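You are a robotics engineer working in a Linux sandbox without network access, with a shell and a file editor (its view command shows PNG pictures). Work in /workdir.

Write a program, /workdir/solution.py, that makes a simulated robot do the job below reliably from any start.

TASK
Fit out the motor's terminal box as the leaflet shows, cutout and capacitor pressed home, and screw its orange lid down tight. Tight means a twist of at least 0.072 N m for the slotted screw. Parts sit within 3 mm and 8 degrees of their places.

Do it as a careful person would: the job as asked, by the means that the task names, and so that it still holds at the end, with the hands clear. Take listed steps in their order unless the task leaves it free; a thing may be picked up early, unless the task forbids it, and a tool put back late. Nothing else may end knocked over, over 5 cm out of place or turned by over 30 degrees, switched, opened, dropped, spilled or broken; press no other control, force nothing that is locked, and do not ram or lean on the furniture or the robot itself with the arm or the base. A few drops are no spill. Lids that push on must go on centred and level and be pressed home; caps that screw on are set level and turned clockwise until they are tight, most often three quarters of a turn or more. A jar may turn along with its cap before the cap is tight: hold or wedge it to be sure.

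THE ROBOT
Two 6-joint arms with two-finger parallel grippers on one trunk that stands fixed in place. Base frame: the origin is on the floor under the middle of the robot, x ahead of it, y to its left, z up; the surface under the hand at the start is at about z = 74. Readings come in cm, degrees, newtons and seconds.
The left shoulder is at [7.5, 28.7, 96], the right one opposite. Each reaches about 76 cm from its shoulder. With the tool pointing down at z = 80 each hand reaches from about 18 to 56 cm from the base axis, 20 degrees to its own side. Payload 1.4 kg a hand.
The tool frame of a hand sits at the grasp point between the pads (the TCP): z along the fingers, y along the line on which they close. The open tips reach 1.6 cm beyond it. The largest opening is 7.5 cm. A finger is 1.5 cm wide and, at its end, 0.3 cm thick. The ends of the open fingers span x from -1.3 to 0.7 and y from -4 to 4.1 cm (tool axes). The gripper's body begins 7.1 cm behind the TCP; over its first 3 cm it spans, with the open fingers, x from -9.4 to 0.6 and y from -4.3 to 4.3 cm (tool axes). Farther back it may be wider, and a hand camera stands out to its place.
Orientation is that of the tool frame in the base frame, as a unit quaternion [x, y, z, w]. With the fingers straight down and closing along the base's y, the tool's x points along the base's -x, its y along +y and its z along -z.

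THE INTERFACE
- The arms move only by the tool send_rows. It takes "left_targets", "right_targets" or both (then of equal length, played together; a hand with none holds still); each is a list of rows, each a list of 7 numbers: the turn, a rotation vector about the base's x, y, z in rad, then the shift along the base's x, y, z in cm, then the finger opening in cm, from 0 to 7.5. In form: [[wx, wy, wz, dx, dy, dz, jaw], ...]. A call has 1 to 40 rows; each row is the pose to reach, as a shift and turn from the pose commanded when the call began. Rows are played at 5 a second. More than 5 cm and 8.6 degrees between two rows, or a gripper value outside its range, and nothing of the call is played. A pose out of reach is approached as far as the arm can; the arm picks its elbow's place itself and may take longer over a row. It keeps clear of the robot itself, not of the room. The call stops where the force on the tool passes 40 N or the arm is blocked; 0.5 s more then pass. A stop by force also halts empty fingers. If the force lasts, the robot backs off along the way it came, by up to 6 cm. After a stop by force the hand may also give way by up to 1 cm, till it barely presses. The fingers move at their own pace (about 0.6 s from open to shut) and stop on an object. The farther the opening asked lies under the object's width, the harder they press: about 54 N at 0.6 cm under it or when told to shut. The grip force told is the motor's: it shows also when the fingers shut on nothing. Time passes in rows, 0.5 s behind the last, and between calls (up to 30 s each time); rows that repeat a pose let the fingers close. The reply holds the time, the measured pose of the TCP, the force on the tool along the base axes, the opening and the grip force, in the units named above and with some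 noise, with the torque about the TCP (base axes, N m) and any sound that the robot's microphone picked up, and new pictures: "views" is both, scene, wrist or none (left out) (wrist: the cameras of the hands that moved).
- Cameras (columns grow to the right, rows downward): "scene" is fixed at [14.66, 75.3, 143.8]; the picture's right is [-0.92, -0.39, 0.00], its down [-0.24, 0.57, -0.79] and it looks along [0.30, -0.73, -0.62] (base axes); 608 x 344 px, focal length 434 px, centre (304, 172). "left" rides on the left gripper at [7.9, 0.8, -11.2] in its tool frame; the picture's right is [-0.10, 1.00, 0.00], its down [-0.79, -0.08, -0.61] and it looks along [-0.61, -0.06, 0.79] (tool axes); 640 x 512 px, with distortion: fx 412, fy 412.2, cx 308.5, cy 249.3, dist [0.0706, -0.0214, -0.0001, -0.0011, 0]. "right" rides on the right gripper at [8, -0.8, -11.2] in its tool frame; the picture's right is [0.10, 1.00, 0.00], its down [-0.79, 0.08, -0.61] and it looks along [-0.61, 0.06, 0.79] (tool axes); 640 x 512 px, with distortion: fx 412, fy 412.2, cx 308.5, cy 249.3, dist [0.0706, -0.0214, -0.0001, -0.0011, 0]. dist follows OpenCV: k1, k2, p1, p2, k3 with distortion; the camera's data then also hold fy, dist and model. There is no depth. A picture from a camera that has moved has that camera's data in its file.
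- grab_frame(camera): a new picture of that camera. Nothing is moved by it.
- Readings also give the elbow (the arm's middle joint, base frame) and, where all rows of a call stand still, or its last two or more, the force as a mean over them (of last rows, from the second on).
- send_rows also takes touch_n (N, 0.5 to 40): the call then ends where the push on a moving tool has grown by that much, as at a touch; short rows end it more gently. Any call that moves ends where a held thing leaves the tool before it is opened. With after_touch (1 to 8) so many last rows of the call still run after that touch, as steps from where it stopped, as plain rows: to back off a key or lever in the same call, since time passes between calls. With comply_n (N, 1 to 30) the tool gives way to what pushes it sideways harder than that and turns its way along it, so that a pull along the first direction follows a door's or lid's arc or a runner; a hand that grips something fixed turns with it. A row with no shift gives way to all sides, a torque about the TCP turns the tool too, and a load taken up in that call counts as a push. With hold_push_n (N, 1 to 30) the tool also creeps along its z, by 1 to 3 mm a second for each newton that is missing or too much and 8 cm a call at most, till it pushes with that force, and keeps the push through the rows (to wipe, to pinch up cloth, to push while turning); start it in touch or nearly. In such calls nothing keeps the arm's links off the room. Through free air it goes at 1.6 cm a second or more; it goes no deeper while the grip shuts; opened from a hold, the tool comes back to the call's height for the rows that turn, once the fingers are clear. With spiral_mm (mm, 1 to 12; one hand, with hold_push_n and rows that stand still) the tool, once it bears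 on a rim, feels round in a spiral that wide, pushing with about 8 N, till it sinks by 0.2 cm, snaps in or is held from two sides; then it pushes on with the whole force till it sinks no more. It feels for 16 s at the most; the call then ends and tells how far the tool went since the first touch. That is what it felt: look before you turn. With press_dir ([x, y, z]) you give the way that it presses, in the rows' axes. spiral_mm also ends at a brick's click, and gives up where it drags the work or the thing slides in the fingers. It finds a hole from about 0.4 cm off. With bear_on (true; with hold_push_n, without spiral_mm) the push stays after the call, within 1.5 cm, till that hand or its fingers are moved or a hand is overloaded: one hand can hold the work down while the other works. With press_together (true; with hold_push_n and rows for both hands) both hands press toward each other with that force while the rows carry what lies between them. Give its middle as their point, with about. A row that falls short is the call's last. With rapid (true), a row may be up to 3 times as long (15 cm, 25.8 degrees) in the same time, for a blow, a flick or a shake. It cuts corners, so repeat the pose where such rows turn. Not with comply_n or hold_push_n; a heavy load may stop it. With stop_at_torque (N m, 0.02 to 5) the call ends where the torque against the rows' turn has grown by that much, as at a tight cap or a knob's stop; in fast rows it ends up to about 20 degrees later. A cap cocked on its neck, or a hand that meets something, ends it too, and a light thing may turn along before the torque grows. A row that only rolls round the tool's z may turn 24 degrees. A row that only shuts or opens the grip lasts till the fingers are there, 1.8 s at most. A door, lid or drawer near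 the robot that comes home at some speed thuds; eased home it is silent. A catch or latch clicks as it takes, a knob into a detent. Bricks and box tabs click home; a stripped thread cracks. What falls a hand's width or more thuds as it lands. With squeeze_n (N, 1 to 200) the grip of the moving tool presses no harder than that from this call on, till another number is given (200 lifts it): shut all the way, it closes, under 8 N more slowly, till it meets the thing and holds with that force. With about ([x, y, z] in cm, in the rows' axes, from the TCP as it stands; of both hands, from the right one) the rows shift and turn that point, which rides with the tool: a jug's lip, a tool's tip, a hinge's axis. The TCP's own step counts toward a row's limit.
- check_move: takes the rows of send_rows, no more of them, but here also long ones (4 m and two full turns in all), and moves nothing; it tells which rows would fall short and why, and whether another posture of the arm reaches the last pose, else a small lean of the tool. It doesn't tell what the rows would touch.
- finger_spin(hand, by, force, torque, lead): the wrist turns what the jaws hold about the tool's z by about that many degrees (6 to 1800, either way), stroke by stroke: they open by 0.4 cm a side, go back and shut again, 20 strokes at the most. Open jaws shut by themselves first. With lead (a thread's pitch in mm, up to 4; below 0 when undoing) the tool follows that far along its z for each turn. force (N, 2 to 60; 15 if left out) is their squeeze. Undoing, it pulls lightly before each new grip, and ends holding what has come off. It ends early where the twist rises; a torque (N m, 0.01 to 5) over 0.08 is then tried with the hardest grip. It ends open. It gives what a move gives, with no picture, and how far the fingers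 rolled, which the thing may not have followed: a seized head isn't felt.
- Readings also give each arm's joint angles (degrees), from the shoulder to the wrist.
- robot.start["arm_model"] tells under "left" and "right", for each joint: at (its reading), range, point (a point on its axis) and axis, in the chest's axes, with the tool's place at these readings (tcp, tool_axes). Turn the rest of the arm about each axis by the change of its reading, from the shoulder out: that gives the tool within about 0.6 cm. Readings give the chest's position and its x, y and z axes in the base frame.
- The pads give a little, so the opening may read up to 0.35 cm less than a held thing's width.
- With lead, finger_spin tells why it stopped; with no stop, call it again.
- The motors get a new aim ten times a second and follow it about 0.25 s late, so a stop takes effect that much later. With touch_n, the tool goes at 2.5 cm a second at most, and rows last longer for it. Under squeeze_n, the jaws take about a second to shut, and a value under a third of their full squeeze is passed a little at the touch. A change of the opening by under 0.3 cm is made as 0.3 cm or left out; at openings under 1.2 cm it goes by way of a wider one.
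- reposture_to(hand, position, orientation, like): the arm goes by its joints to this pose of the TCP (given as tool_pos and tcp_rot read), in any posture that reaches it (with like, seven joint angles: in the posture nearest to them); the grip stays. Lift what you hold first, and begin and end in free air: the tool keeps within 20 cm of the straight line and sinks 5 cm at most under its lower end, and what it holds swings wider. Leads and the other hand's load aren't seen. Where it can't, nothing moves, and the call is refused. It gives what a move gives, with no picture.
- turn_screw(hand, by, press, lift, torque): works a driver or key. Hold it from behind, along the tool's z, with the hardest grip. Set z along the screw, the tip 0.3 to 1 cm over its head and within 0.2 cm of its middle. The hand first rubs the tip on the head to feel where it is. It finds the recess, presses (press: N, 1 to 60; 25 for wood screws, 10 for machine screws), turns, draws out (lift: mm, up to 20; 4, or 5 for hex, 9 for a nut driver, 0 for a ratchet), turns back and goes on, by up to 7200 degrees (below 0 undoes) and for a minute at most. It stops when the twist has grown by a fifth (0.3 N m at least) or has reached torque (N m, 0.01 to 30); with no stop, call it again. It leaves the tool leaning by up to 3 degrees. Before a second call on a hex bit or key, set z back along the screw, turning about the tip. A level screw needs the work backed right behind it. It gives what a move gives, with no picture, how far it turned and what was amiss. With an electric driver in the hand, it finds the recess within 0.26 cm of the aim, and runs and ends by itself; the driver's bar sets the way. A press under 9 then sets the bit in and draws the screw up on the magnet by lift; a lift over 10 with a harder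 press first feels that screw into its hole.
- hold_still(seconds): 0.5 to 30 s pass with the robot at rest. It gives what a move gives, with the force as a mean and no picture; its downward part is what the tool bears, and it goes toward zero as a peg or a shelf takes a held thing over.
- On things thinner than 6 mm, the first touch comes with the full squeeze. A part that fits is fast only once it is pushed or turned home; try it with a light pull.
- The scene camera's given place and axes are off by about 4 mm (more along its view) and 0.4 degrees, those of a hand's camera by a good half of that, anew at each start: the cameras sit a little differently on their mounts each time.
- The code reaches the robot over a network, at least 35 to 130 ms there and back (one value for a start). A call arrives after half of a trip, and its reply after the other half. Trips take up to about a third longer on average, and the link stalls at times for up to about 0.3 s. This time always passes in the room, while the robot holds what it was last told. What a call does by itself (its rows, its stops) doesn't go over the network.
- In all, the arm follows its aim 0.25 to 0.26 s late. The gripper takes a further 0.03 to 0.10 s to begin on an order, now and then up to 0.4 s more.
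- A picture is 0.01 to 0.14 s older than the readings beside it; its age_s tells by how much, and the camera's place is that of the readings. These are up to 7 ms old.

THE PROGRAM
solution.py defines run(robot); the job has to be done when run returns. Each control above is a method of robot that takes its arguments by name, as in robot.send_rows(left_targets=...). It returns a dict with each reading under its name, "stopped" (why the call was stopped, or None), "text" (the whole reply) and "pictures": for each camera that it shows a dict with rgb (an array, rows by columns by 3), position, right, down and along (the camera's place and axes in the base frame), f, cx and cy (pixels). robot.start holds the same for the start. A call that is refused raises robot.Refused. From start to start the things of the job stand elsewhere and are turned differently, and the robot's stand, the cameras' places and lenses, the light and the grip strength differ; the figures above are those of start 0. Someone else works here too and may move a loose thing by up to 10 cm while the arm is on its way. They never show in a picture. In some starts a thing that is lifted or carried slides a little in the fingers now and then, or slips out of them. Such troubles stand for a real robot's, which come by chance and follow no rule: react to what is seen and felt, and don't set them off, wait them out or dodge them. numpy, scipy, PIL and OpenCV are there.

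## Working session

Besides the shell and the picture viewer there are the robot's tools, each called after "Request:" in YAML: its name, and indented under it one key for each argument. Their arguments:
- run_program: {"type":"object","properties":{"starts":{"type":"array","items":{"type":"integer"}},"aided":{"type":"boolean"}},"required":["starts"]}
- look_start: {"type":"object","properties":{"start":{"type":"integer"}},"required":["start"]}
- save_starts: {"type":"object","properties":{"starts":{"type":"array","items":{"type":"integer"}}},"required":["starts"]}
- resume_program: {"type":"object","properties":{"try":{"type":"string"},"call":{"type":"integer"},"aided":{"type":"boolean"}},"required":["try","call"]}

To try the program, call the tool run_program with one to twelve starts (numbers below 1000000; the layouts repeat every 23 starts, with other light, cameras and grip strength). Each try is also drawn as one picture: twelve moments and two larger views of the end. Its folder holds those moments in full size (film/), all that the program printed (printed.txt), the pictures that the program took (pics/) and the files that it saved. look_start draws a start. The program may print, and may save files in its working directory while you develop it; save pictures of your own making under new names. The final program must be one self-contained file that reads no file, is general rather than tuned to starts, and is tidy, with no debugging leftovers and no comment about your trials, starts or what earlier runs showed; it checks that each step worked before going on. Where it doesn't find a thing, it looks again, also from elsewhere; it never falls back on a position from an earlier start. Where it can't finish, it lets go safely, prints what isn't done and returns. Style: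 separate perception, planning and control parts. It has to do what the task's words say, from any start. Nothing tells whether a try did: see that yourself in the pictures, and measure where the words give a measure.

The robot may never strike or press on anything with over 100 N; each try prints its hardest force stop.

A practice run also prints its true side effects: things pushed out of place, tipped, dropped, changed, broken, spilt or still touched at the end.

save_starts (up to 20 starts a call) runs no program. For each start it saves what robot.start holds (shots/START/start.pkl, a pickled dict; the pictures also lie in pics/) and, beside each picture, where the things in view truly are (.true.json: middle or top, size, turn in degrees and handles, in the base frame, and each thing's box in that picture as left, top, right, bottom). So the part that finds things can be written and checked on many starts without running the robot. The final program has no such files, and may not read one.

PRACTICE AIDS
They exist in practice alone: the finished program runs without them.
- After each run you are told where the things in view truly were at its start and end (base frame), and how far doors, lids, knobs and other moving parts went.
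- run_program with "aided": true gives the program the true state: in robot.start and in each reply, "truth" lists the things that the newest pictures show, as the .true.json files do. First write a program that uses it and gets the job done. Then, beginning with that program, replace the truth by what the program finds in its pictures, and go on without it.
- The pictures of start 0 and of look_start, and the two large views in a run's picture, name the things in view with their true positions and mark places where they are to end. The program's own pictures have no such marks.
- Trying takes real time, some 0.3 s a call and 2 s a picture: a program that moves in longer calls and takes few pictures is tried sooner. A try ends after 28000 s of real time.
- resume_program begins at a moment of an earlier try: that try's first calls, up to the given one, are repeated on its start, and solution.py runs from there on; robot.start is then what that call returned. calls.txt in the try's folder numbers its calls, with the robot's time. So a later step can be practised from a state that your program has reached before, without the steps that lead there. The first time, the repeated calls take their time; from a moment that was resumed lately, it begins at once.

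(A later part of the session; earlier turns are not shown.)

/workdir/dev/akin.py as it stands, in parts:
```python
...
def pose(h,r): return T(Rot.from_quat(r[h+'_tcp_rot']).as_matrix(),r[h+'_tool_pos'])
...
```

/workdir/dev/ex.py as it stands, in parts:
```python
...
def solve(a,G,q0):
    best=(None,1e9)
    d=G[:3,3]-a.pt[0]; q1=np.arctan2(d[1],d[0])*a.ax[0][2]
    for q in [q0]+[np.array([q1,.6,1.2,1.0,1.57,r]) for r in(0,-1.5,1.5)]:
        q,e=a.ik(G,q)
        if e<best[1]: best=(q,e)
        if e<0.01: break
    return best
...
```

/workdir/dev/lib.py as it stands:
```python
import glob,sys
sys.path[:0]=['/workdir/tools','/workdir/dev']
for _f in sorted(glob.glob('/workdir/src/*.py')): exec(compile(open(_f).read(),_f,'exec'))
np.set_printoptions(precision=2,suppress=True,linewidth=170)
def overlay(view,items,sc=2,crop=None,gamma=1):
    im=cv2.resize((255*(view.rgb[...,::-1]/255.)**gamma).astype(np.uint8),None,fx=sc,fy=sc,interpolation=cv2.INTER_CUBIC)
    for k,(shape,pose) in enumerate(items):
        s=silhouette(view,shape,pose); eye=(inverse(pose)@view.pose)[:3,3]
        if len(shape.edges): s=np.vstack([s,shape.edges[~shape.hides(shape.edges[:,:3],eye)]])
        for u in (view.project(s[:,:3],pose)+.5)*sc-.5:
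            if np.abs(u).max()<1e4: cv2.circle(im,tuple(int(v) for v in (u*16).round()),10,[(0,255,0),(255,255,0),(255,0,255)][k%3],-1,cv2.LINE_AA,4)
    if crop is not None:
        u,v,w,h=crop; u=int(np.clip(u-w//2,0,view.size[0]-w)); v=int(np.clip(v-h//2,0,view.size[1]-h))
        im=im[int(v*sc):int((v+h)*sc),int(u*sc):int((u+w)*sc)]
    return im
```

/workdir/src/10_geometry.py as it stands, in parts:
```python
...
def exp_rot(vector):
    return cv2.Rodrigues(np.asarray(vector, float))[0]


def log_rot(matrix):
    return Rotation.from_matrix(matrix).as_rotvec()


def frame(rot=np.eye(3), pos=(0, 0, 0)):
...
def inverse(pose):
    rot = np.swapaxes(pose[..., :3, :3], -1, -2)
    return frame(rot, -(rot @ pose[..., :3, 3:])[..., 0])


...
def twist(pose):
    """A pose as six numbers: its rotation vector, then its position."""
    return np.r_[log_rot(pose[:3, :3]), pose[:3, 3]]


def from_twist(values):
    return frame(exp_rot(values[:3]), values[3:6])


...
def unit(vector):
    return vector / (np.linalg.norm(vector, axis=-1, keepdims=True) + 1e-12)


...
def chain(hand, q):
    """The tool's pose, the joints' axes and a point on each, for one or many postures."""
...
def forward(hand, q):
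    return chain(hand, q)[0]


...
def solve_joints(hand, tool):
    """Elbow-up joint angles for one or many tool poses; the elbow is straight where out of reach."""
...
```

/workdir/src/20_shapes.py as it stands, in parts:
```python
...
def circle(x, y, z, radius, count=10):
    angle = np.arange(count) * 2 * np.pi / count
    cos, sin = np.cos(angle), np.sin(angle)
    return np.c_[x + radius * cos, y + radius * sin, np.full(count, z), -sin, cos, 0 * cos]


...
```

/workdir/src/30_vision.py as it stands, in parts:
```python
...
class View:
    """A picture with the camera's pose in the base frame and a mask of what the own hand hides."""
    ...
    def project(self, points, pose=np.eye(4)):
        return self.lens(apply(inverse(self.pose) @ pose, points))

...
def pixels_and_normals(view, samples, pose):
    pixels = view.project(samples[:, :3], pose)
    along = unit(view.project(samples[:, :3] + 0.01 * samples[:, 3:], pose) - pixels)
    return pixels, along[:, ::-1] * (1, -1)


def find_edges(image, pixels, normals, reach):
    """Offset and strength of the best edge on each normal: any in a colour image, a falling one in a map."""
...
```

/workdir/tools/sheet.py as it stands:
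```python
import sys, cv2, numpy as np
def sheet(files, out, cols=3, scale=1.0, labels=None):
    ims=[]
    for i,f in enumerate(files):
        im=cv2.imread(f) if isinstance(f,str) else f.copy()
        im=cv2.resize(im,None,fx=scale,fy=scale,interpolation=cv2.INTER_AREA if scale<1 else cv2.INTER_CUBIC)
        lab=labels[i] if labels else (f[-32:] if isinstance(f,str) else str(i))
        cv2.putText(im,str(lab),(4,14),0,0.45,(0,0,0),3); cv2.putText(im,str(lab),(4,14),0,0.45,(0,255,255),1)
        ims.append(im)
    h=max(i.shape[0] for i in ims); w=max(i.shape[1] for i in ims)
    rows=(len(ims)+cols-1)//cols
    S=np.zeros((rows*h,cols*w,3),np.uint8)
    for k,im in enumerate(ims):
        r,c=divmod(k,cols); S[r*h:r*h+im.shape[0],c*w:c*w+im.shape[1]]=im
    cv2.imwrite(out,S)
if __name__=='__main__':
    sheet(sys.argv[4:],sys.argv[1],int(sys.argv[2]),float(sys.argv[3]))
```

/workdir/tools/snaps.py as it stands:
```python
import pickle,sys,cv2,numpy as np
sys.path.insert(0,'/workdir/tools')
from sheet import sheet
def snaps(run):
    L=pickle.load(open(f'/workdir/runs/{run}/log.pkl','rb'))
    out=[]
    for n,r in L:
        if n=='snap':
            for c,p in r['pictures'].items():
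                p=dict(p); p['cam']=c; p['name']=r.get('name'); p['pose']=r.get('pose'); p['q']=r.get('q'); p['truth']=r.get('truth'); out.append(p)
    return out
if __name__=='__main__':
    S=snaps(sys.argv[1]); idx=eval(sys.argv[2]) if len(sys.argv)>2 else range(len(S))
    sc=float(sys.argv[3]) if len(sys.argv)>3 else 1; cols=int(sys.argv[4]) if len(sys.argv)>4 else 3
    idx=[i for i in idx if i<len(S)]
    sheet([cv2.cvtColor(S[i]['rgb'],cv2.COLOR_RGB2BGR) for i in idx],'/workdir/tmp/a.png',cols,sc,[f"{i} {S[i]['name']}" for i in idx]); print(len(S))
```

```bash
cd /workdir; cat > dev/errfit.py <<'E'
from lib import *
import pickle
from scipy.optimize import least_squares
D=pickle.load(open('/workdir/tmp/boxobs.pkl','rb'))
def grav(h,q):
    tool,ax,pt=chain(h,q)
    # masses: upper arm, forearm, wrist, gripper
    com=[(pt[1]+pt[2])/2,(pt[2]+pt[3])/2,(pt[3]+pt[4])/2,pt[4]+tool[:3,2]*5]
    m=[1.2,1.0,0.4,0.8]; first=[1,2,3,5]
    t=np.zeros(6)
    for c,mm,f in zip(com,m,first):
        for j in range(f+1): t[j]+=ax[j]@np.cross((c-pt[j])/100,[0,0,-9.81*mm])
    return t
for s,d in D.items():
  for h in HANDS:
    O=[o for o in d['obs'] if o[0]==h and o[5]>0.66]
    if len(O)<8: continue
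    Q=[solve_joints(h,o[1]) for o in O]; G=[grav(h,q) for q in Q]
    M=[inverse(o[1])@o[2] for o in O]; Z=[inverse(o[2])@o[3] for o in O]
    def err(p,i):
        q=Q[i]+p[:6]+p[6:12]*G[i]
        B=forward(h,q)@M[i]@from_twist(p[12:18])@Z[i]
        return twist(inverse(B)@d['W']@from_twist(p[18:24]))
    for name,fl in (('off',1e-6),('off+flex',.02)):
        sig=np.r_[[.05]*6,[fl]*6,[.004]*3,[.2]*3,1e-4,1e-4,.01,.05,.05,.03]
        def res(p):
            r=[]
            for i,o in enumerate(O):
                C=np.linalg.inv(o[4])*4+np.diag(np.r_[[.003]*3,[.05]*3]**2)
                r.append(np.linalg.cholesky(np.linalg.inv(C)).T@err(p,i))
            return np.r_[np.concatenate(r),p/sig]
        r=least_squares(res,np.zeros(24),x_scale=sig,loss='soft_l1'); p=r.x
        E=np.array([err(p,i) for i in range(len(O))])
        print(s,h,len(O),name,'rms deg',np.degrees(E[:,:3]).std(0),'cm',E[:,3:].std(0),'off',np.degrees(p[:6]),'flex',np.degrees(p[7:11]),'cam',p[15:18])
E
python3 dev/errfit.py
```

```text
2 left 20 off rms deg [0.76 0.2  0.18] cm [0.11 0.09 0.19] off [-0.76  0.24  0.04  1.34 -0.75 -0.46] flex [-0.  0.  0. -0.] cam [-0.05 -0.16 -0.06]
2 left 20 off+flex rms deg [0.74 0.22 0.18] cm [0.1  0.09 0.19] off [-0.8   0.43 -0.83  1.29 -0.7  -0.36] flex [-0.02  0.15  0.06 -0.67] cam [-0.02 -0.19 -0.02]
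4 left 20 off rms deg [0.18 0.19 0.14] cm [0.07 0.1  0.09] off [ 0.09  1.18 -0.48  5.9   0.94 -0.3 ] flex [-0.  0.  0.  0.] cam [ 0.12 -0.    0.13]
4 left 20 off+flex rms deg [0.23 0.17 0.14] cm [0.06 0.1  0.07] off [ 0.46  2.68 -3.73  6.25  0.94 -0.17] flex [-0.06  0.27  1.05  0.02] cam [ 0.09 -0.12  0.33]
4 right 22 off rms deg [0.23 0.18 0.15] cm [0.07 0.07 0.1 ] off [-0.38 -0.06  0.33  0.01  0.46 -2.82] flex [ 0. -0.  0. -0.] cam [-0.18  0.18  0.08]
4 right 22 off+flex rms deg [0.23 0.2  0.14] cm [0.06 0.07 0.08] off [-0.36 -0.76  0.76 -0.23  0.46 -2.82] flex [ 0.06 -0.05  0.53 -0.06] cam [-0.18  0.18  0.09]
11 right 22 off rms deg [0.23 0.25 0.13] cm [0.06 0.08 0.11] off [-0.98 -0.3   0.2  -0.04  2.25  1.88] flex [ 0. -0. -0. -0.] cam [ 0.14  0.04 -0.03]
11 right 22 off+flex rms deg [0.24 0.22 0.13] cm [0.07 0.08 0.08] off [-1.03 -0.76 -0.11 -0.29  2.32  1.92] flex [ 0.08  0.14  0.04 -0.74] cam [ 0.17  0.12 -0.12]
13 left 22 off rms deg [0.17 0.22 0.13] cm [0.07 0.1  0.07] off [-1.08  0.49 -0.25  2.22  3.03 -1.87] flex [-0.  0.  0.  0.] cam [ 0.01  0.03 -0.28]
13 left 22 off+flex rms deg [0.16 0.2  0.12] cm [0.07 0.1  0.07] off [-0.84  1.22 -3.33  2.54  3.05 -1.74] flex [0.   0.32 1.06 0.25] cam [-0.02 -0.08 -0.1 ]
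13 right 21 off rms deg [0.76 0.71 0.27] cm [0.31 0.25 0.39] off [-0.3  -0.05  0.18 -1.55  0.82 -0.31] flex [ 0. -0.  0. -0.] cam [0.07 0.16 0.06]
13 right 21 off+flex rms deg [0.73 0.72 0.28] cm [0.3  0.25 0.38] off [-0.08 -1.67  0.54 -1.65  0.79 -0.38] flex [0.12 0.09 0.32 0.92] cam [0.07 0.11 0.1 ]
0 left 22 off rms deg [0.63 0.7  0.4 ] cm [0.09 0.1  0.1 ] off [-0.87  0.15  0.14  0.15  2.51  1.17] flex [0. 0. 0. 0.] cam [-0.1   0.08 -0.08]
0 left 22 off+flex rms deg [0.61 0.69 0.39] cm [0.07 0.1  0.09] off [-0.89 -0.23 -0.22  0.29  2.52  1.19] flex [0.04 0.01 0.73 0.71] cam [-0.1  -0.03  0.04]
0 right 21 off rms deg [0.21 0.19 0.14] cm [0.08 0.07 0.07] off [-0.03  0.06  0.38  0.13  0.41  2.18] flex [ 0.  0.  0. -0.] cam [-0.01 -0.05  0.34]
0 right 21 off+flex rms deg [0.23 0.19 0.14] cm [0.08 0.08 0.06] off [-0.01  0.04 -0.68  0.13  0.36  2.13] flex [ 0.03  0.14  0.44 -0.25] cam [-0.02 -0.05  0.35]
```

```bash
cd /workdir; python3 tools/snaps.py 007_start0 "[0,3,5,6,8,10]" 0.8 3; cp tmp/a.png tmp/b.png; python3 tools/snaps.py 006_start0 "[34,35,36,32,27,29]" 0.8 3
```

```text
12
37
```

View /workdir/tmp/b.png

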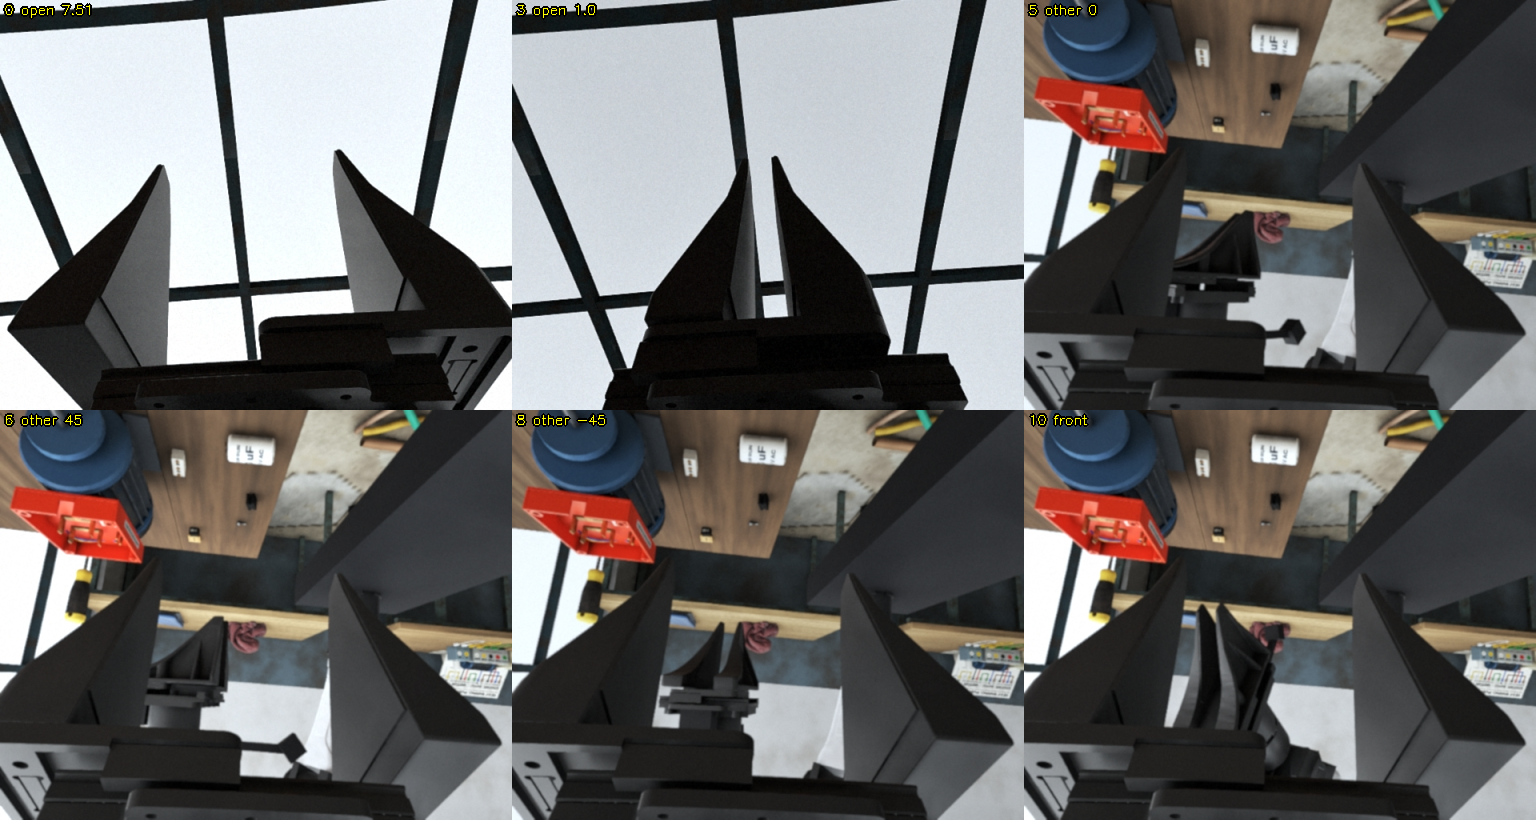

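View /workdir/tmp/a.png

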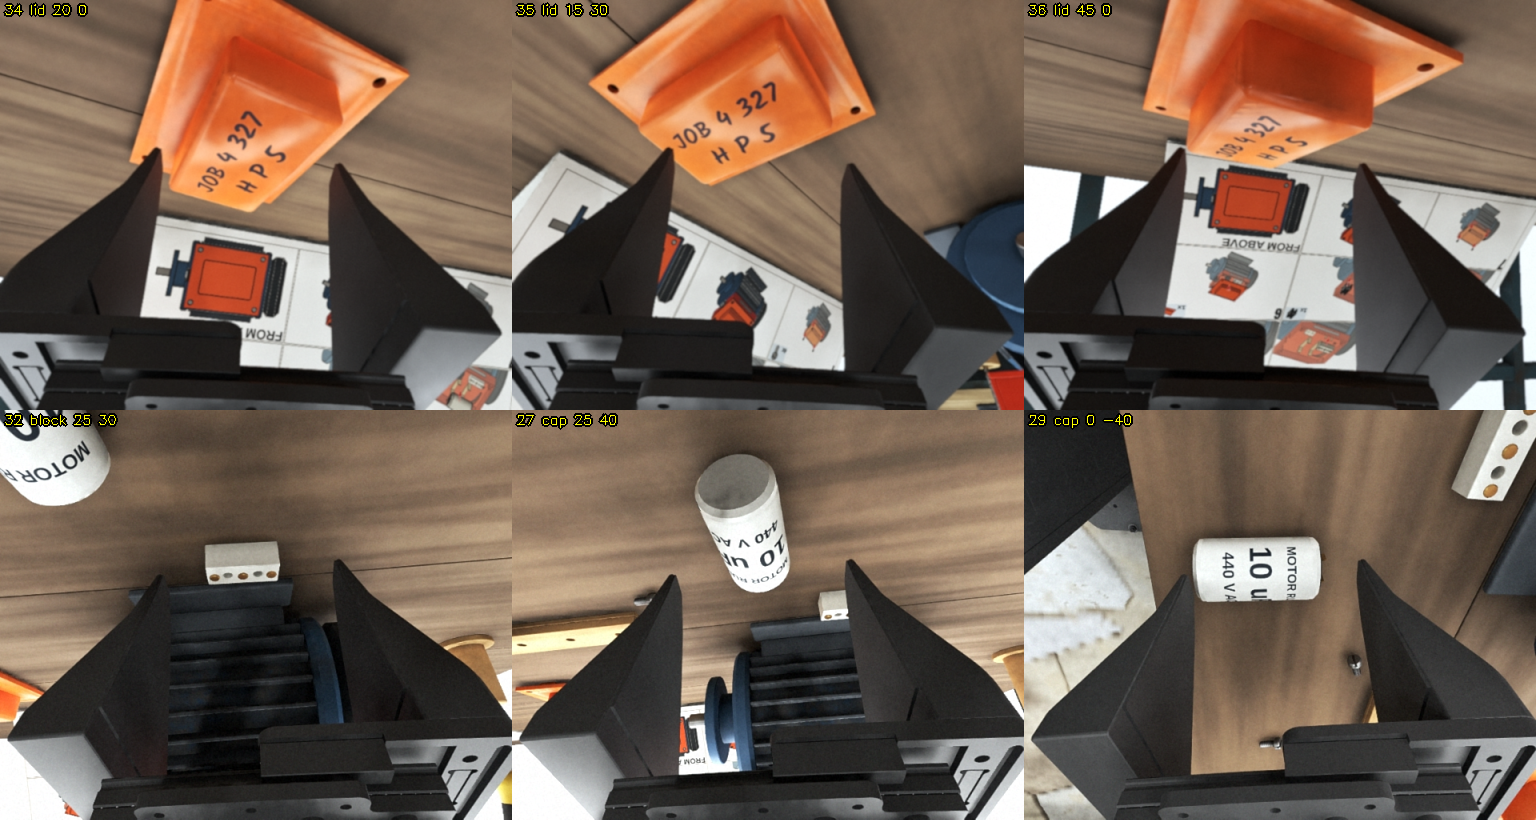

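```bash
cd /workdir; cat > dev/mounts.py <<'E'
from lib import *
import pickle
from sheet import sheet
def pose_of(r,h): return frame(Rotation.from_quat(r[h+'_tcp_rot']).as_matrix(),r[h+'_tool_pos'])
ims=[]
for h in HANDS:
    A=[]
    for s in range(23):
        st=pickle.load(open(f'/workdir/shots/{s}/start.pkl','rb'))
        p=st['pictures'][h]; v=View(p); M=inverse(pose_of(st,h))@v.pose
        A.append(np.r_[np.degrees(log_rot(M[:3,:3])),M[:3,3],v.focal,v.centre,v.dist[:2],st[h+'_opening']])
        if s<6: ims.append(cv2.resize(v.rgb[150:290,130:490,::-1],None,fx=1.4,fy=1.4))
    A=np.array(A); print(h,A.mean(0),'\n',A.std(0))
sheet(ims,'/workdir/tmp/a.png',3,1,['']*12)
print([ (st['chest position'],st['chest axes']) for st in [pickle.load(open(f'/workdir/shots/{s}/start.pkl','rb')) for s in range(0,23,6)]])
E
python3 dev/mounts.py
```

```text
left [-28.45 -31.37  91.75   7.96   0.79 -11.23 412.   412.2  308.5  249.3    0.07  -0.02   7.5 ] 
 [0.08 0.08 0.06 0.03 0.04 0.01 0.   0.   0.   0.   0.   0.   0.01]
right [-30.59 -27.74  81.07   7.96  -0.83 -11.2  412.   412.2  308.5  249.3    0.07  -0.02   7.5 ] 
 [0.06 0.08 0.05 0.07 0.06 0.03 0.   0.   0.   0.   0.   0.   0.01]
[([0.01, 0.01, 96.01], [[1.0, -0.0004, 0.0], [0.0004, 1.0, 0.0], [0.0, 0.0, 1.0]]), ([-0.01, -0.02, 96.01], [[1.0, -0.0004, 0.0], [0.0004, 1.0, 0.0], [0.0, 0.0, 1.0]]), ([-0.01, 0.01, 96.0], [[1.0, -0.0004, 0.0], [0.0004, 1.0, 0.0], [0.0, 0.0, 1.0]]), ([-0.0, 0.01, 95.99], [[1.0, 0.0, 0.0], [0.0, 1.0, 0.0], [0.0, 0.0, 1.0]])]
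```

View /workdir/tmp/a.png

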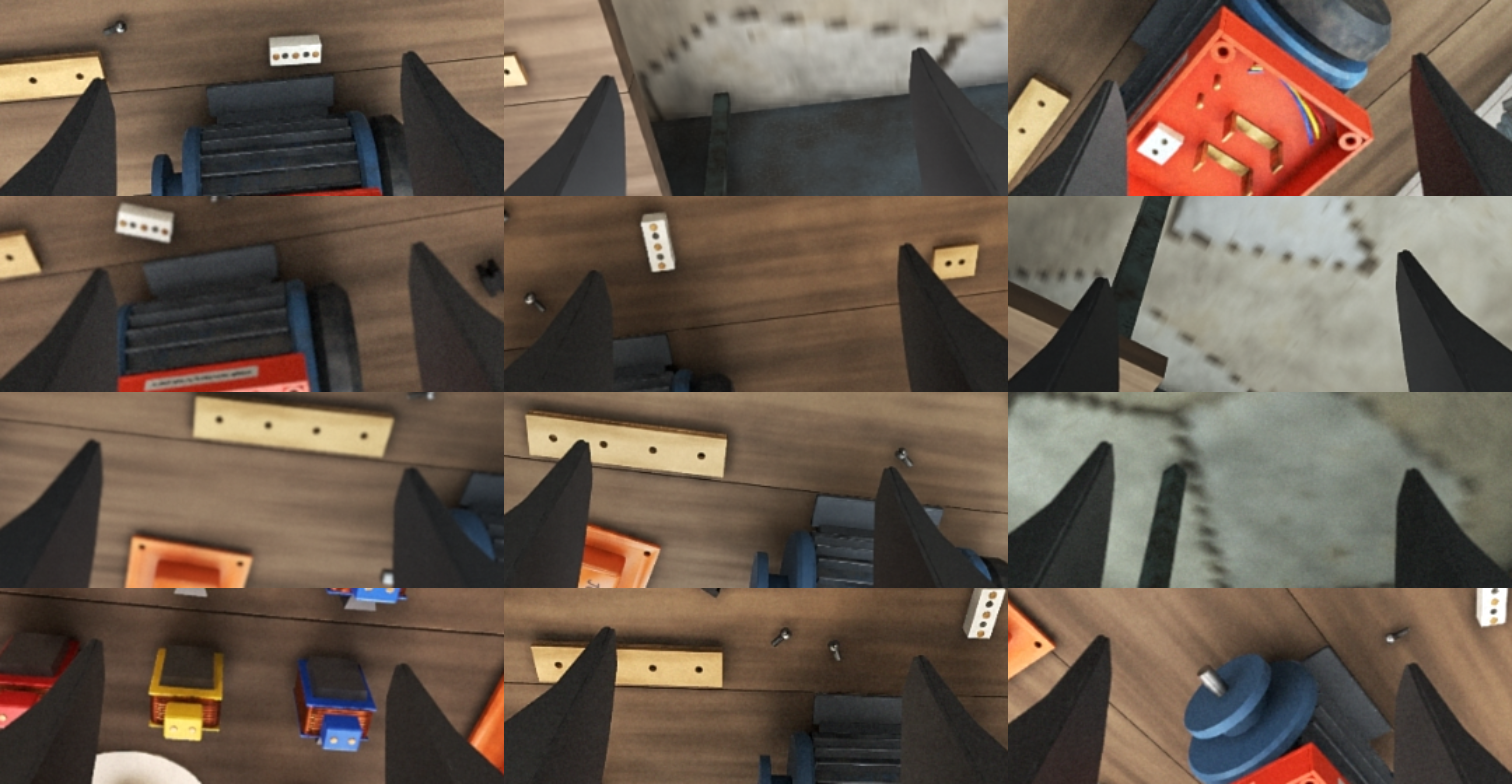

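```bash
cd /workdir; cat > dev/fingerfit.py <<'E'
from lib import *
import pickle
from sheet import sheet
from snaps import snaps
from scipy.optimize import least_squares
def pose_of(r,h): return frame(Rotation.from_quat(r[h+'_tcp_rot']).as_matrix(),r[h+'_tool_pos'])
NOM={'left':frame(exp_rot(np.radians([-28.45,-31.37,91.75])),(7.96,.81,-11.21)),'right':frame(exp_rot(np.radians([-30.59,-27.74,81.07])),(7.96,-.81,-11.21))}
V=[]
S=snaps('007_start0')
for i,o in enumerate((7.5,5,2.5,1.0,0)):
    v=View(S[i]); v.pose=NOM[S[i]['cam']]; print(S[i]['name'],S[i]['cam']); V.append((v,float(S[i]['name'].split()[1]),0,S[i]['cam']))
k=0
for h in HANDS:
    for s in range(23):
        st=pickle.load(open(f'/workdir/shots/{s}/start.pkl','rb'))
        v=View(st['pictures'][h]); v.pose=NOM[h]
        if h=='left' and s==0: V.append((v,7.5,0,h)); continue
        k+=1; V.append((v,7.5,k,h))
D=np.array([0,.25,.7,1.4,2.1,2.8,3.6,4.5,5.5,6.5])
P0=np.r_[1.4,[.55,.6,.6,.6,.6,.6,.6,.6,.6,.6],[.25,.28,.36,.47,.55,.65,.9,1.2,1.6,2.0],[-.55,-.9,-1.2,-1.7,-2.2,-2.8,-3.4,-4.0,-4.8,-5.5],np.zeros(10)]
def model(P,o,cy):
    z=P[0]-D; xf,t,xb,g=P[1:11],P[11:21],P[21:31],P[31:41]
    out=[]
    for s in (-1,1):
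        outer=np.c_[xf,s*(o/2+t),z]
        inner=np.c_[xb,s*(o/2+g),z] if s*(s*o/2-cy)>0 else np.c_[xf,s*(o/2+g),z]
        tipin=np.array([[xf[0],s*o/2,z[0]]])
        loop=np.vstack([outer[::-1],tipin,inner]) 
        if s<0: loop=loop[::-1]
        for a,b,n in zip(loop[:-1],loop[1:],[4]*30):
            if o<.3 and abs(a[1])<.2 and abs(b[1])<.2: continue
            u=(np.arange(n)[:,None]+.5)/n
            out.append(np.c_[a+u*(b-a),np.tile(unit(b-a+1e-9),(n,1))])
    return np.vstack(out)
if __name__=='__main__':
  P=P0.copy(); E=np.zeros((k+1,6))
  for reach in (10,8,5,3,2,2):
    obs=[]
    for v,o,j,h in V:
        m=model(P,o,NOM[h][1,3]); pose=from_twist(E[j])
        px,nn=pixels_and_normals(v,m,pose)
        g=-np.log(v.image.mean(2)+12)/4
        off,st=find_edges(g,px,-nn,reach)
        obs.append((px-off[:,None]*nn,nn,(st>6)*1.0*(3 if j==0 and V.index((v,o,j,h))<5 else 1)))
    def res(x):
        P=x[:41]; E=x[41:].reshape(-1,6); r=[]
        for (v,o,j,h),(f,nn,w) in zip(V,obs):
            r.append(w*np.sum((v.project(model(P,o,NOM[h][1,3])[:,:3],from_twist(E[j]))-f)*nn,1)/2)
        sm=np.r_[np.diff(P[2:11])/.02,(P[1]-P[2])/.1,np.diff(np.diff(P[21:31])/np.diff(D))/.15,P[31]/.001,np.diff(P[31:41])/.03]
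        return np.r_[np.concatenate(r),(E/np.r_[[.003]*3,[.15]*3]).ravel(),sm,(P-P0)/.5]
    from scipy.sparse import lil_matrix
    x=np.r_[P,E.ravel()]
    for it in range(2):
        r0=res(x); J=np.zeros((len(r0),len(x)))
        for i in range(41):
            d=x.copy(); d[i]+=1e-4; J[:,i]=(res(d)-r0)/1e-4
        own=np.r_[np.concatenate([np.full(len(ob[2]),vv[2]) for ob,vv in zip(obs,V)]),np.repeat(np.arange(k+1),6)]
        for i in range(6):
            d=x.copy(); d[41+i::6]+=1e-4; dr=(res(d)-r0)/1e-4
            J[np.arange(len(own)),41+own*6+i]=dr[:len(own)]
        w=np.ones(len(r0)); n=len(own)-6*(k+1); w[:n]=1/(1+(r0[:n]/(reach/6))**2)
        x=x-np.linalg.solve(J.T@(J*w[:,None]),J.T@(w*r0))
    P=x[:41]; E=x[41:].reshape(-1,6)
    print(reach,np.median(np.abs(r0[:n][r0[:n]!=0]))*2)
  print(P[0],'\n',P[1:].reshape(4,10),'\nE',np.degrees(E[:,:3]).std(0),E[:,3:].std(0),E[:23,3:].mean(0),E[23:,3:].mean(0),E[0])
  ims=[]
  for v,o,j,h in V[:5]+V[30:31]:
    im=cv2.resize((255*(v.rgb[...,::-1]/255.)**.6).astype(np.uint8),None,fx=2,fy=2,interpolation=cv2.INTER_CUBIC)
    for u in (v.project(model(P,o,NOM[h][1,3])[:,:3],from_twist(E[j]))+.5)*2-.5: cv2.circle(im,tuple(int(a) for a in (u*16).round()),16,(0,0,255),-1,cv2.LINE_AA,4)
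    ims.append(im[340:760,240:1040])
  sheet(ims,'/workdir/tmp/a.png',2,1,['']*6)
E
time python3 dev/fingerfit.py
```

```text
open 7.51 left
open 5.0 left
open 2.51 left
open 1.0 left
open 0.0 leftTraceback (most recent call last):
  File "/workdir/dev/fingerfit.py", line 54, in <module>
    r0=res(x); J=np.zeros((len(r0),len(x)))
  File "/workdir/dev/fingerfit.py", line 48, in res
    r.append(w*np.sum((v.project(model(P,o,NOM[h][1,3])[:,:3],from_twist(E[j]))-f)*nn,1)/2)
                       ~~~~~~~~~~~~~~~~~~~~~~~~~~~~~~~~~~~~~~~~~~~~~~~~~~~~~~~~^~
ValueError: operands could not be broadcast together with shapes (72,2) (80,2) 

real	0m4.861s
user	0m4.530s
sys	0m0.466s
```

View /workdir/tmp/a.png

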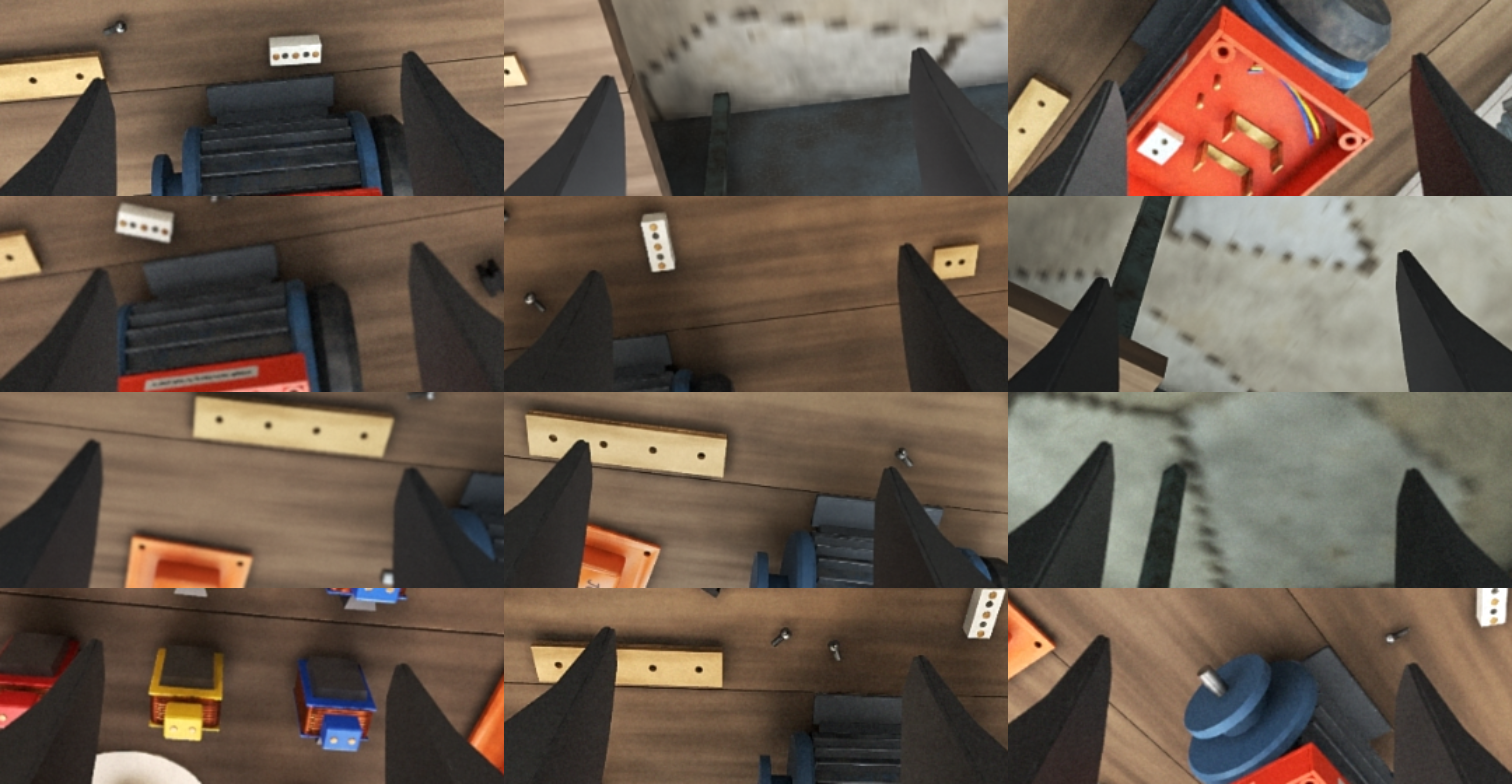

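```bash
cd /workdir; python3 - <<'E'
s=open('dev/fingerfit.py').read()
s=s.replace("""        loop=np.vstack([outer[::-1],tipin,inner]) ""","""        loop=np.vstack([outer[::-1],tipin]+([inner] if o>.3 else []))""")
s=s.replace("            if o<.3 and abs(a[1])<.2 and abs(b[1])<.2: continue\n","")
open('dev/fingerfit.py','w').write(s)
E
time python3 dev/fingerfit.py
```

```text
open 7.51 left
open 5.0 left
open 2.51 left
open 1.0 left
open 0.0 left
10 0.494010683592655
8 0.20274222635407307
5 0.17641887117815008
3 0.164661880315458
2 0.16538290668264155
2 0.16038233897985604
1.500208646809171 
 [[ 0.56  0.59  0.59  0.59  0.59  0.6   0.6   0.6   0.6   0.6 ]
 [ 0.25  0.29  0.37  0.5   0.62  0.75  1.09  1.47  1.89  2.3 ]
 [-0.52 -0.77 -1.21 -1.85 -2.46 -3.06 -3.73 -4.38 -5.02 -5.65]
 [ 0.    0.01  0.01  0.02  0.05  0.09  0.13  0.15  0.13  0.12]] 
E [0.07 0.03 0.05] [0.17 0.16 0.19] [-0.01  0.    0.  ] [ 0.01 -0.08 -0.  ] [ 0.   -0.    0.   -0.02  0.12 -0.09]
real	0m44.732s
user	0m45.378s
sys	0m0.490s
```

View /workdir/tmp/a.png

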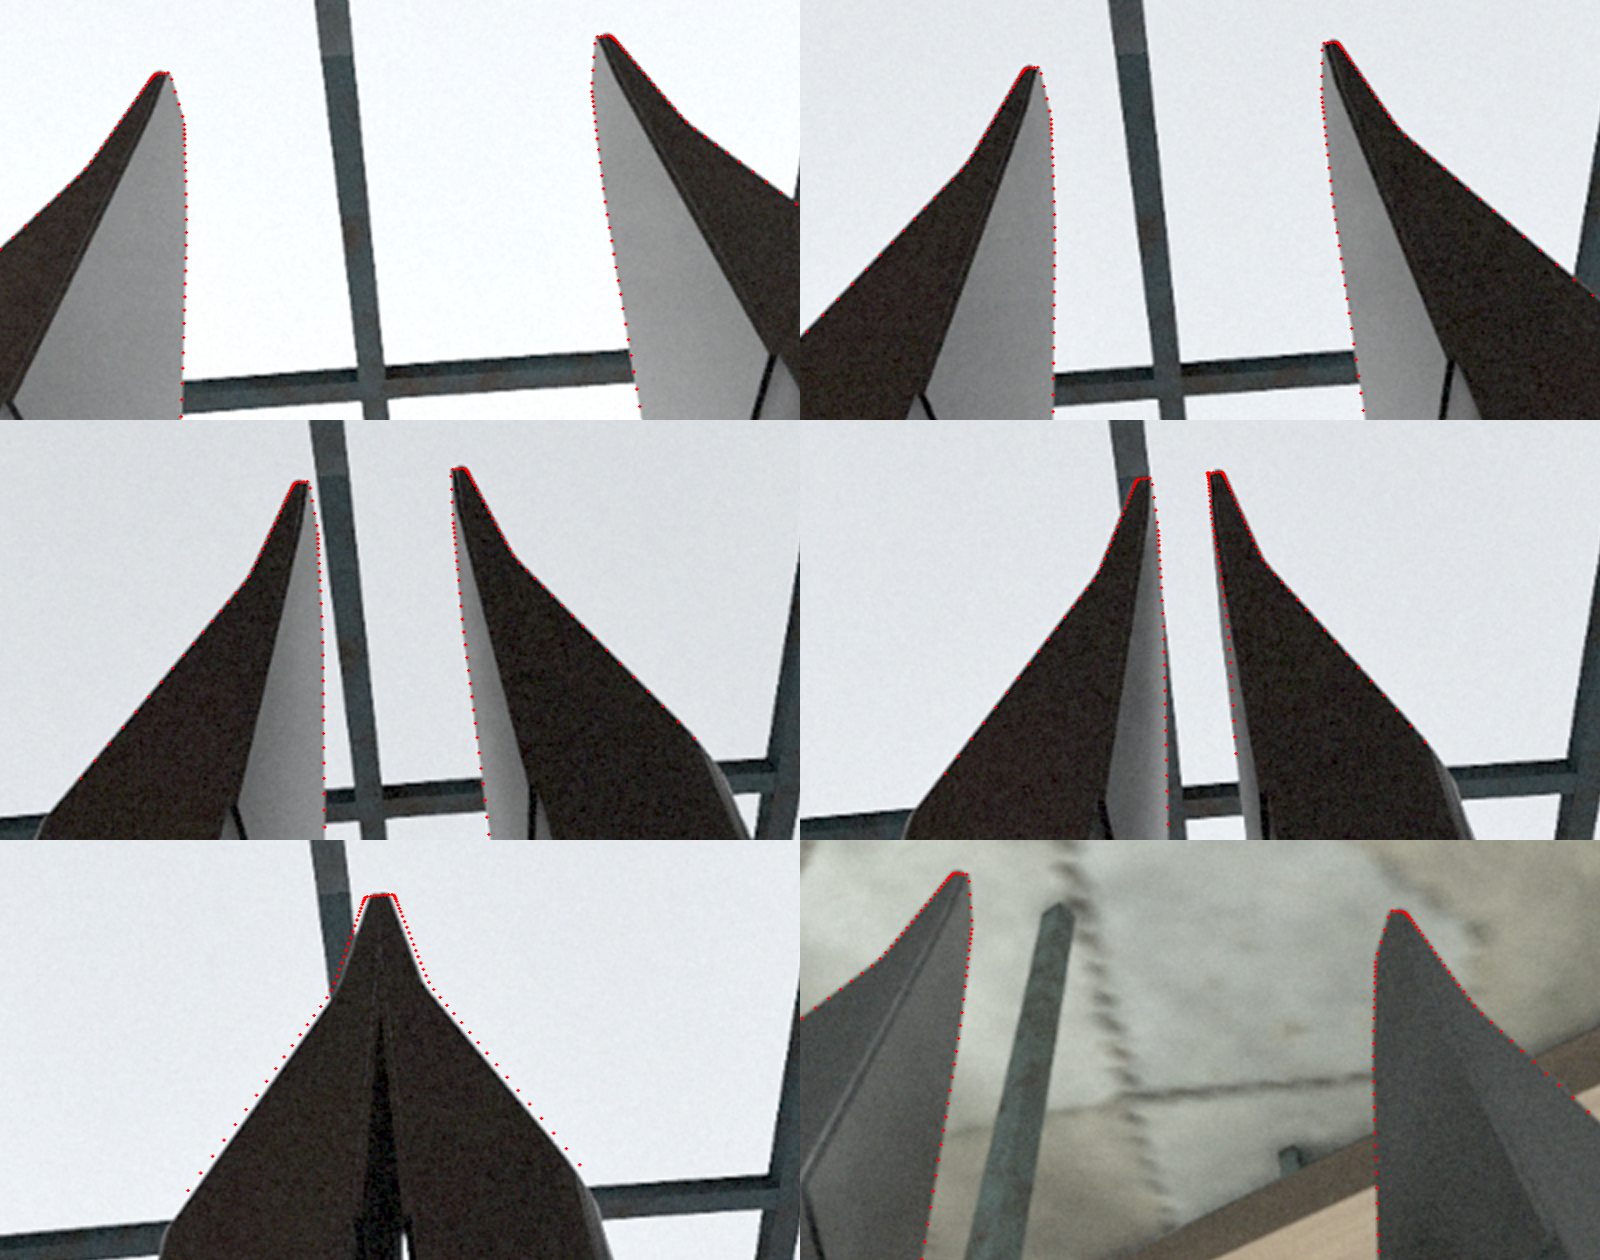

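```bash
cd /workdir; python3 - <<'E'
import sys; sys.path.insert(0,'dev')
from lib import *
from sheet import sheet
import pickle
ims=[]
for s in (0,1,2,5,9,18):
    st=pickle.load(open(f'shots/{s}/start.pkl','rb')); v=View(st['pictures']['scene']); print(s,v.pose[:3,3])
    im=(255*(v.rgb[...,::-1]/255.)**.7).astype(np.uint8).copy()
    for z,c in ((89,(0,255,0)),):
        pts=np.array([[-10,-40,z],[15,-40,z],[15,40,z],[-10,40,z]])
        for a,b in zip(pts,np.roll(pts,-1,0)):
            for t in np.linspace(0,1,17):
                u=v.project((a+t*(b-a))[None])[0]; cv2.circle(im,(int(u[0]),int(u[1])),1,c,-1)
    ims.append(im)
sheet(ims,'tmp/a.png',2,1.3,['0','1','2','5','9','18'])
E
```

```text
0 [ 14.66  75.3  143.8 ]
1 [ 30.28  20.49 182.35]
2 [ 42.29  -5.34 194.62]
5 [ 16.51 -13.15 186.18]
9 [ 16.82 -76.39 138.22]
18 [ 11.15  14.03 185.26]
```

View /workdir/tmp/a.png

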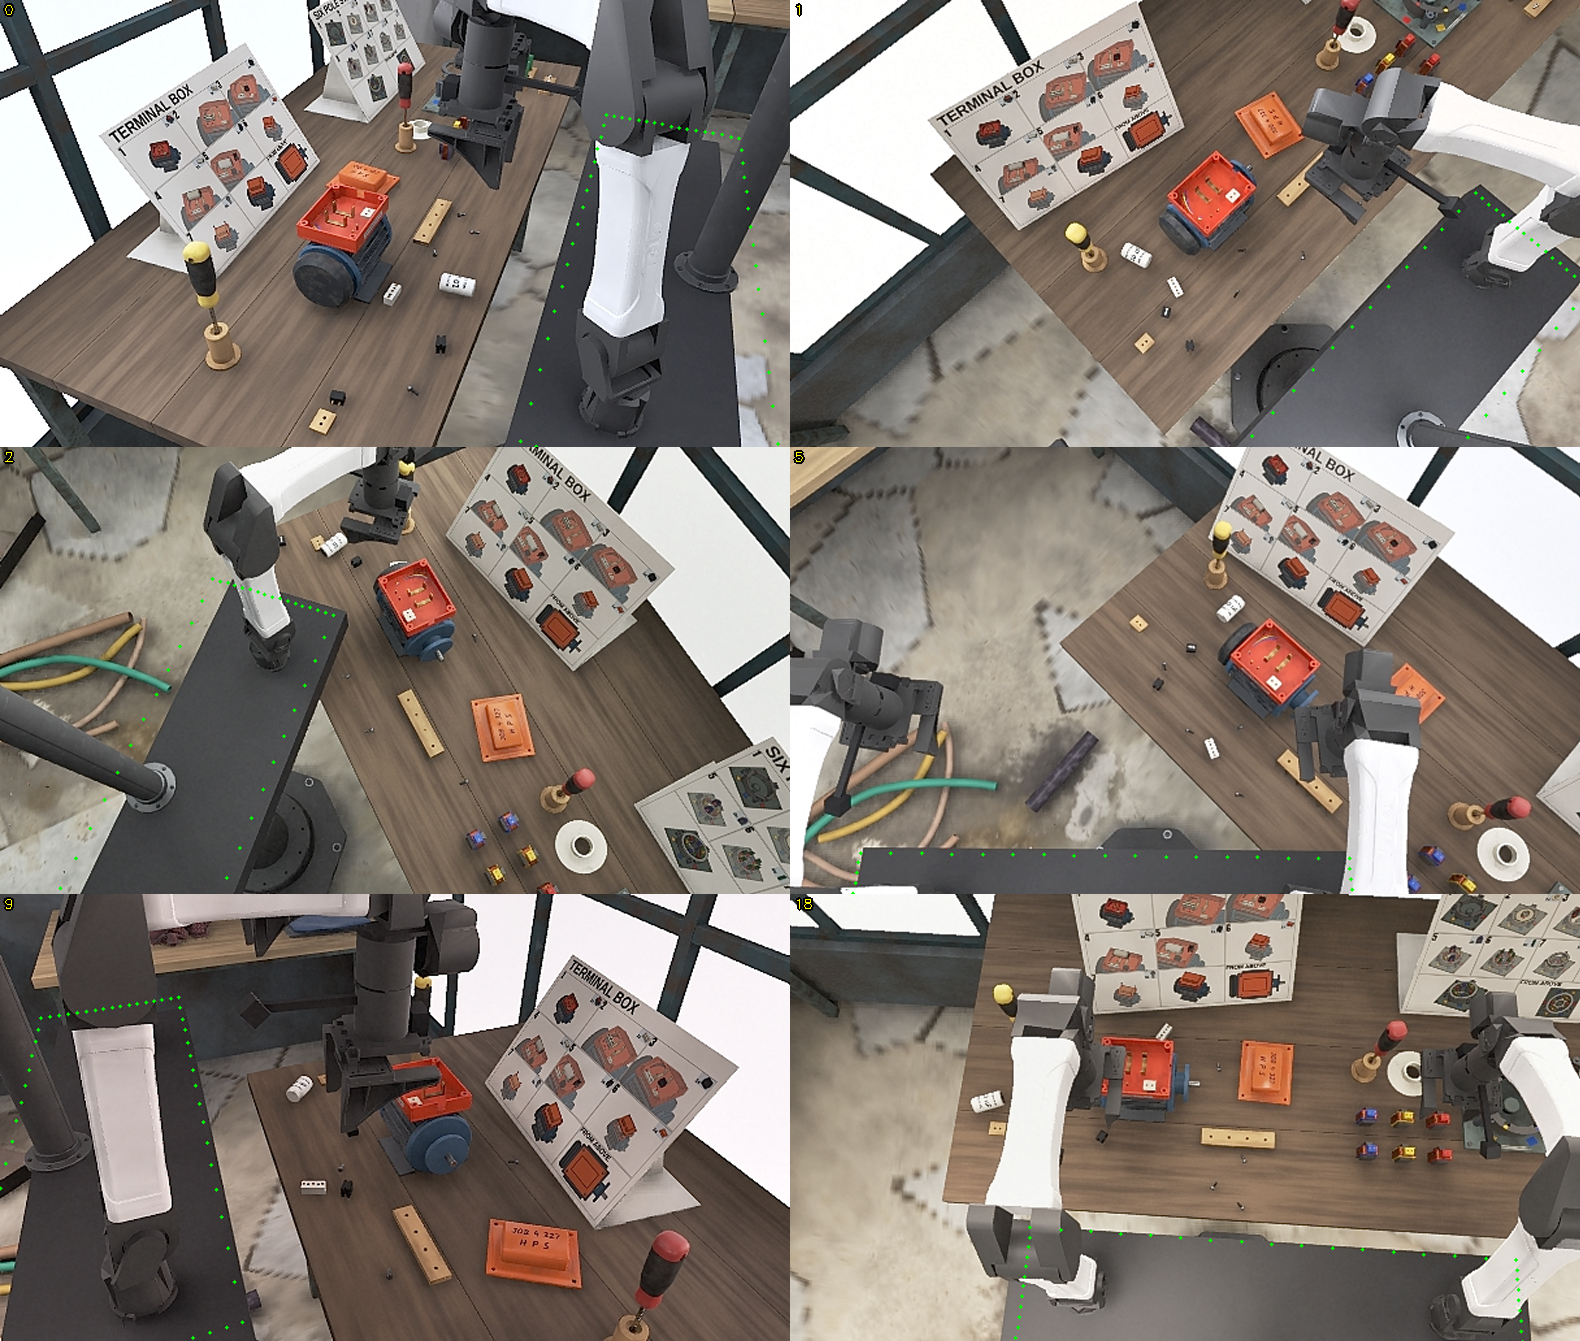

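```bash
cd /workdir; cat > dev/s6.py <<'E'
from lib import *
from snaps import snaps
from sheet import sheet
OFF={'left':np.radians([-0.87,0.15,0.14,0.15,2.51,1.17]),'right':np.radians([-0.03,0.06,0.38,0.13,0.41,2.18])}
NOM={'left':frame(exp_rot(np.radians([-28.45,-31.37,91.75])),(7.96,.81,-11.21)),'right':frame(exp_rot(np.radians([-30.59,-27.74,81.07])),(7.96,-.81,-11.21))}
S=snaps('006_start0')
def view(i):
    p=S[i]; h=p['cam']; v=View(p); v.pose=forward(h,solve_joints(h,p['pose'][h])+OFF[h])@NOM[h]; return v
C={'grommet':(29.9,19.4,74.9),'screw':(30.9,28.5,74.4),'cutout':(40.2,34.3,74.8),'cap':(31.5,6.4,75.5),'block':(41.1,12.1,74.7),'lid':(60.3,-17.2,75.7)}
if __name__=='__main__':
    ims=[];lab=[]
    for n,idx in (('grommet',range(0,8)),('cutout',range(17,26)),('screw',range(8,15))):
        for i in idx:
            v=view(i); u=v.project(np.array([C[n]]))[0]
            ims.append(overlay(v,[],3,(u[0],u[1],88,88),.55)); lab.append(f'{i} {S[i]["name"]}')
    sheet(ims,'/workdir/tmp/a.png',6,1,lab)
E
python3 dev/s6.py
```

```text
(no output)
```

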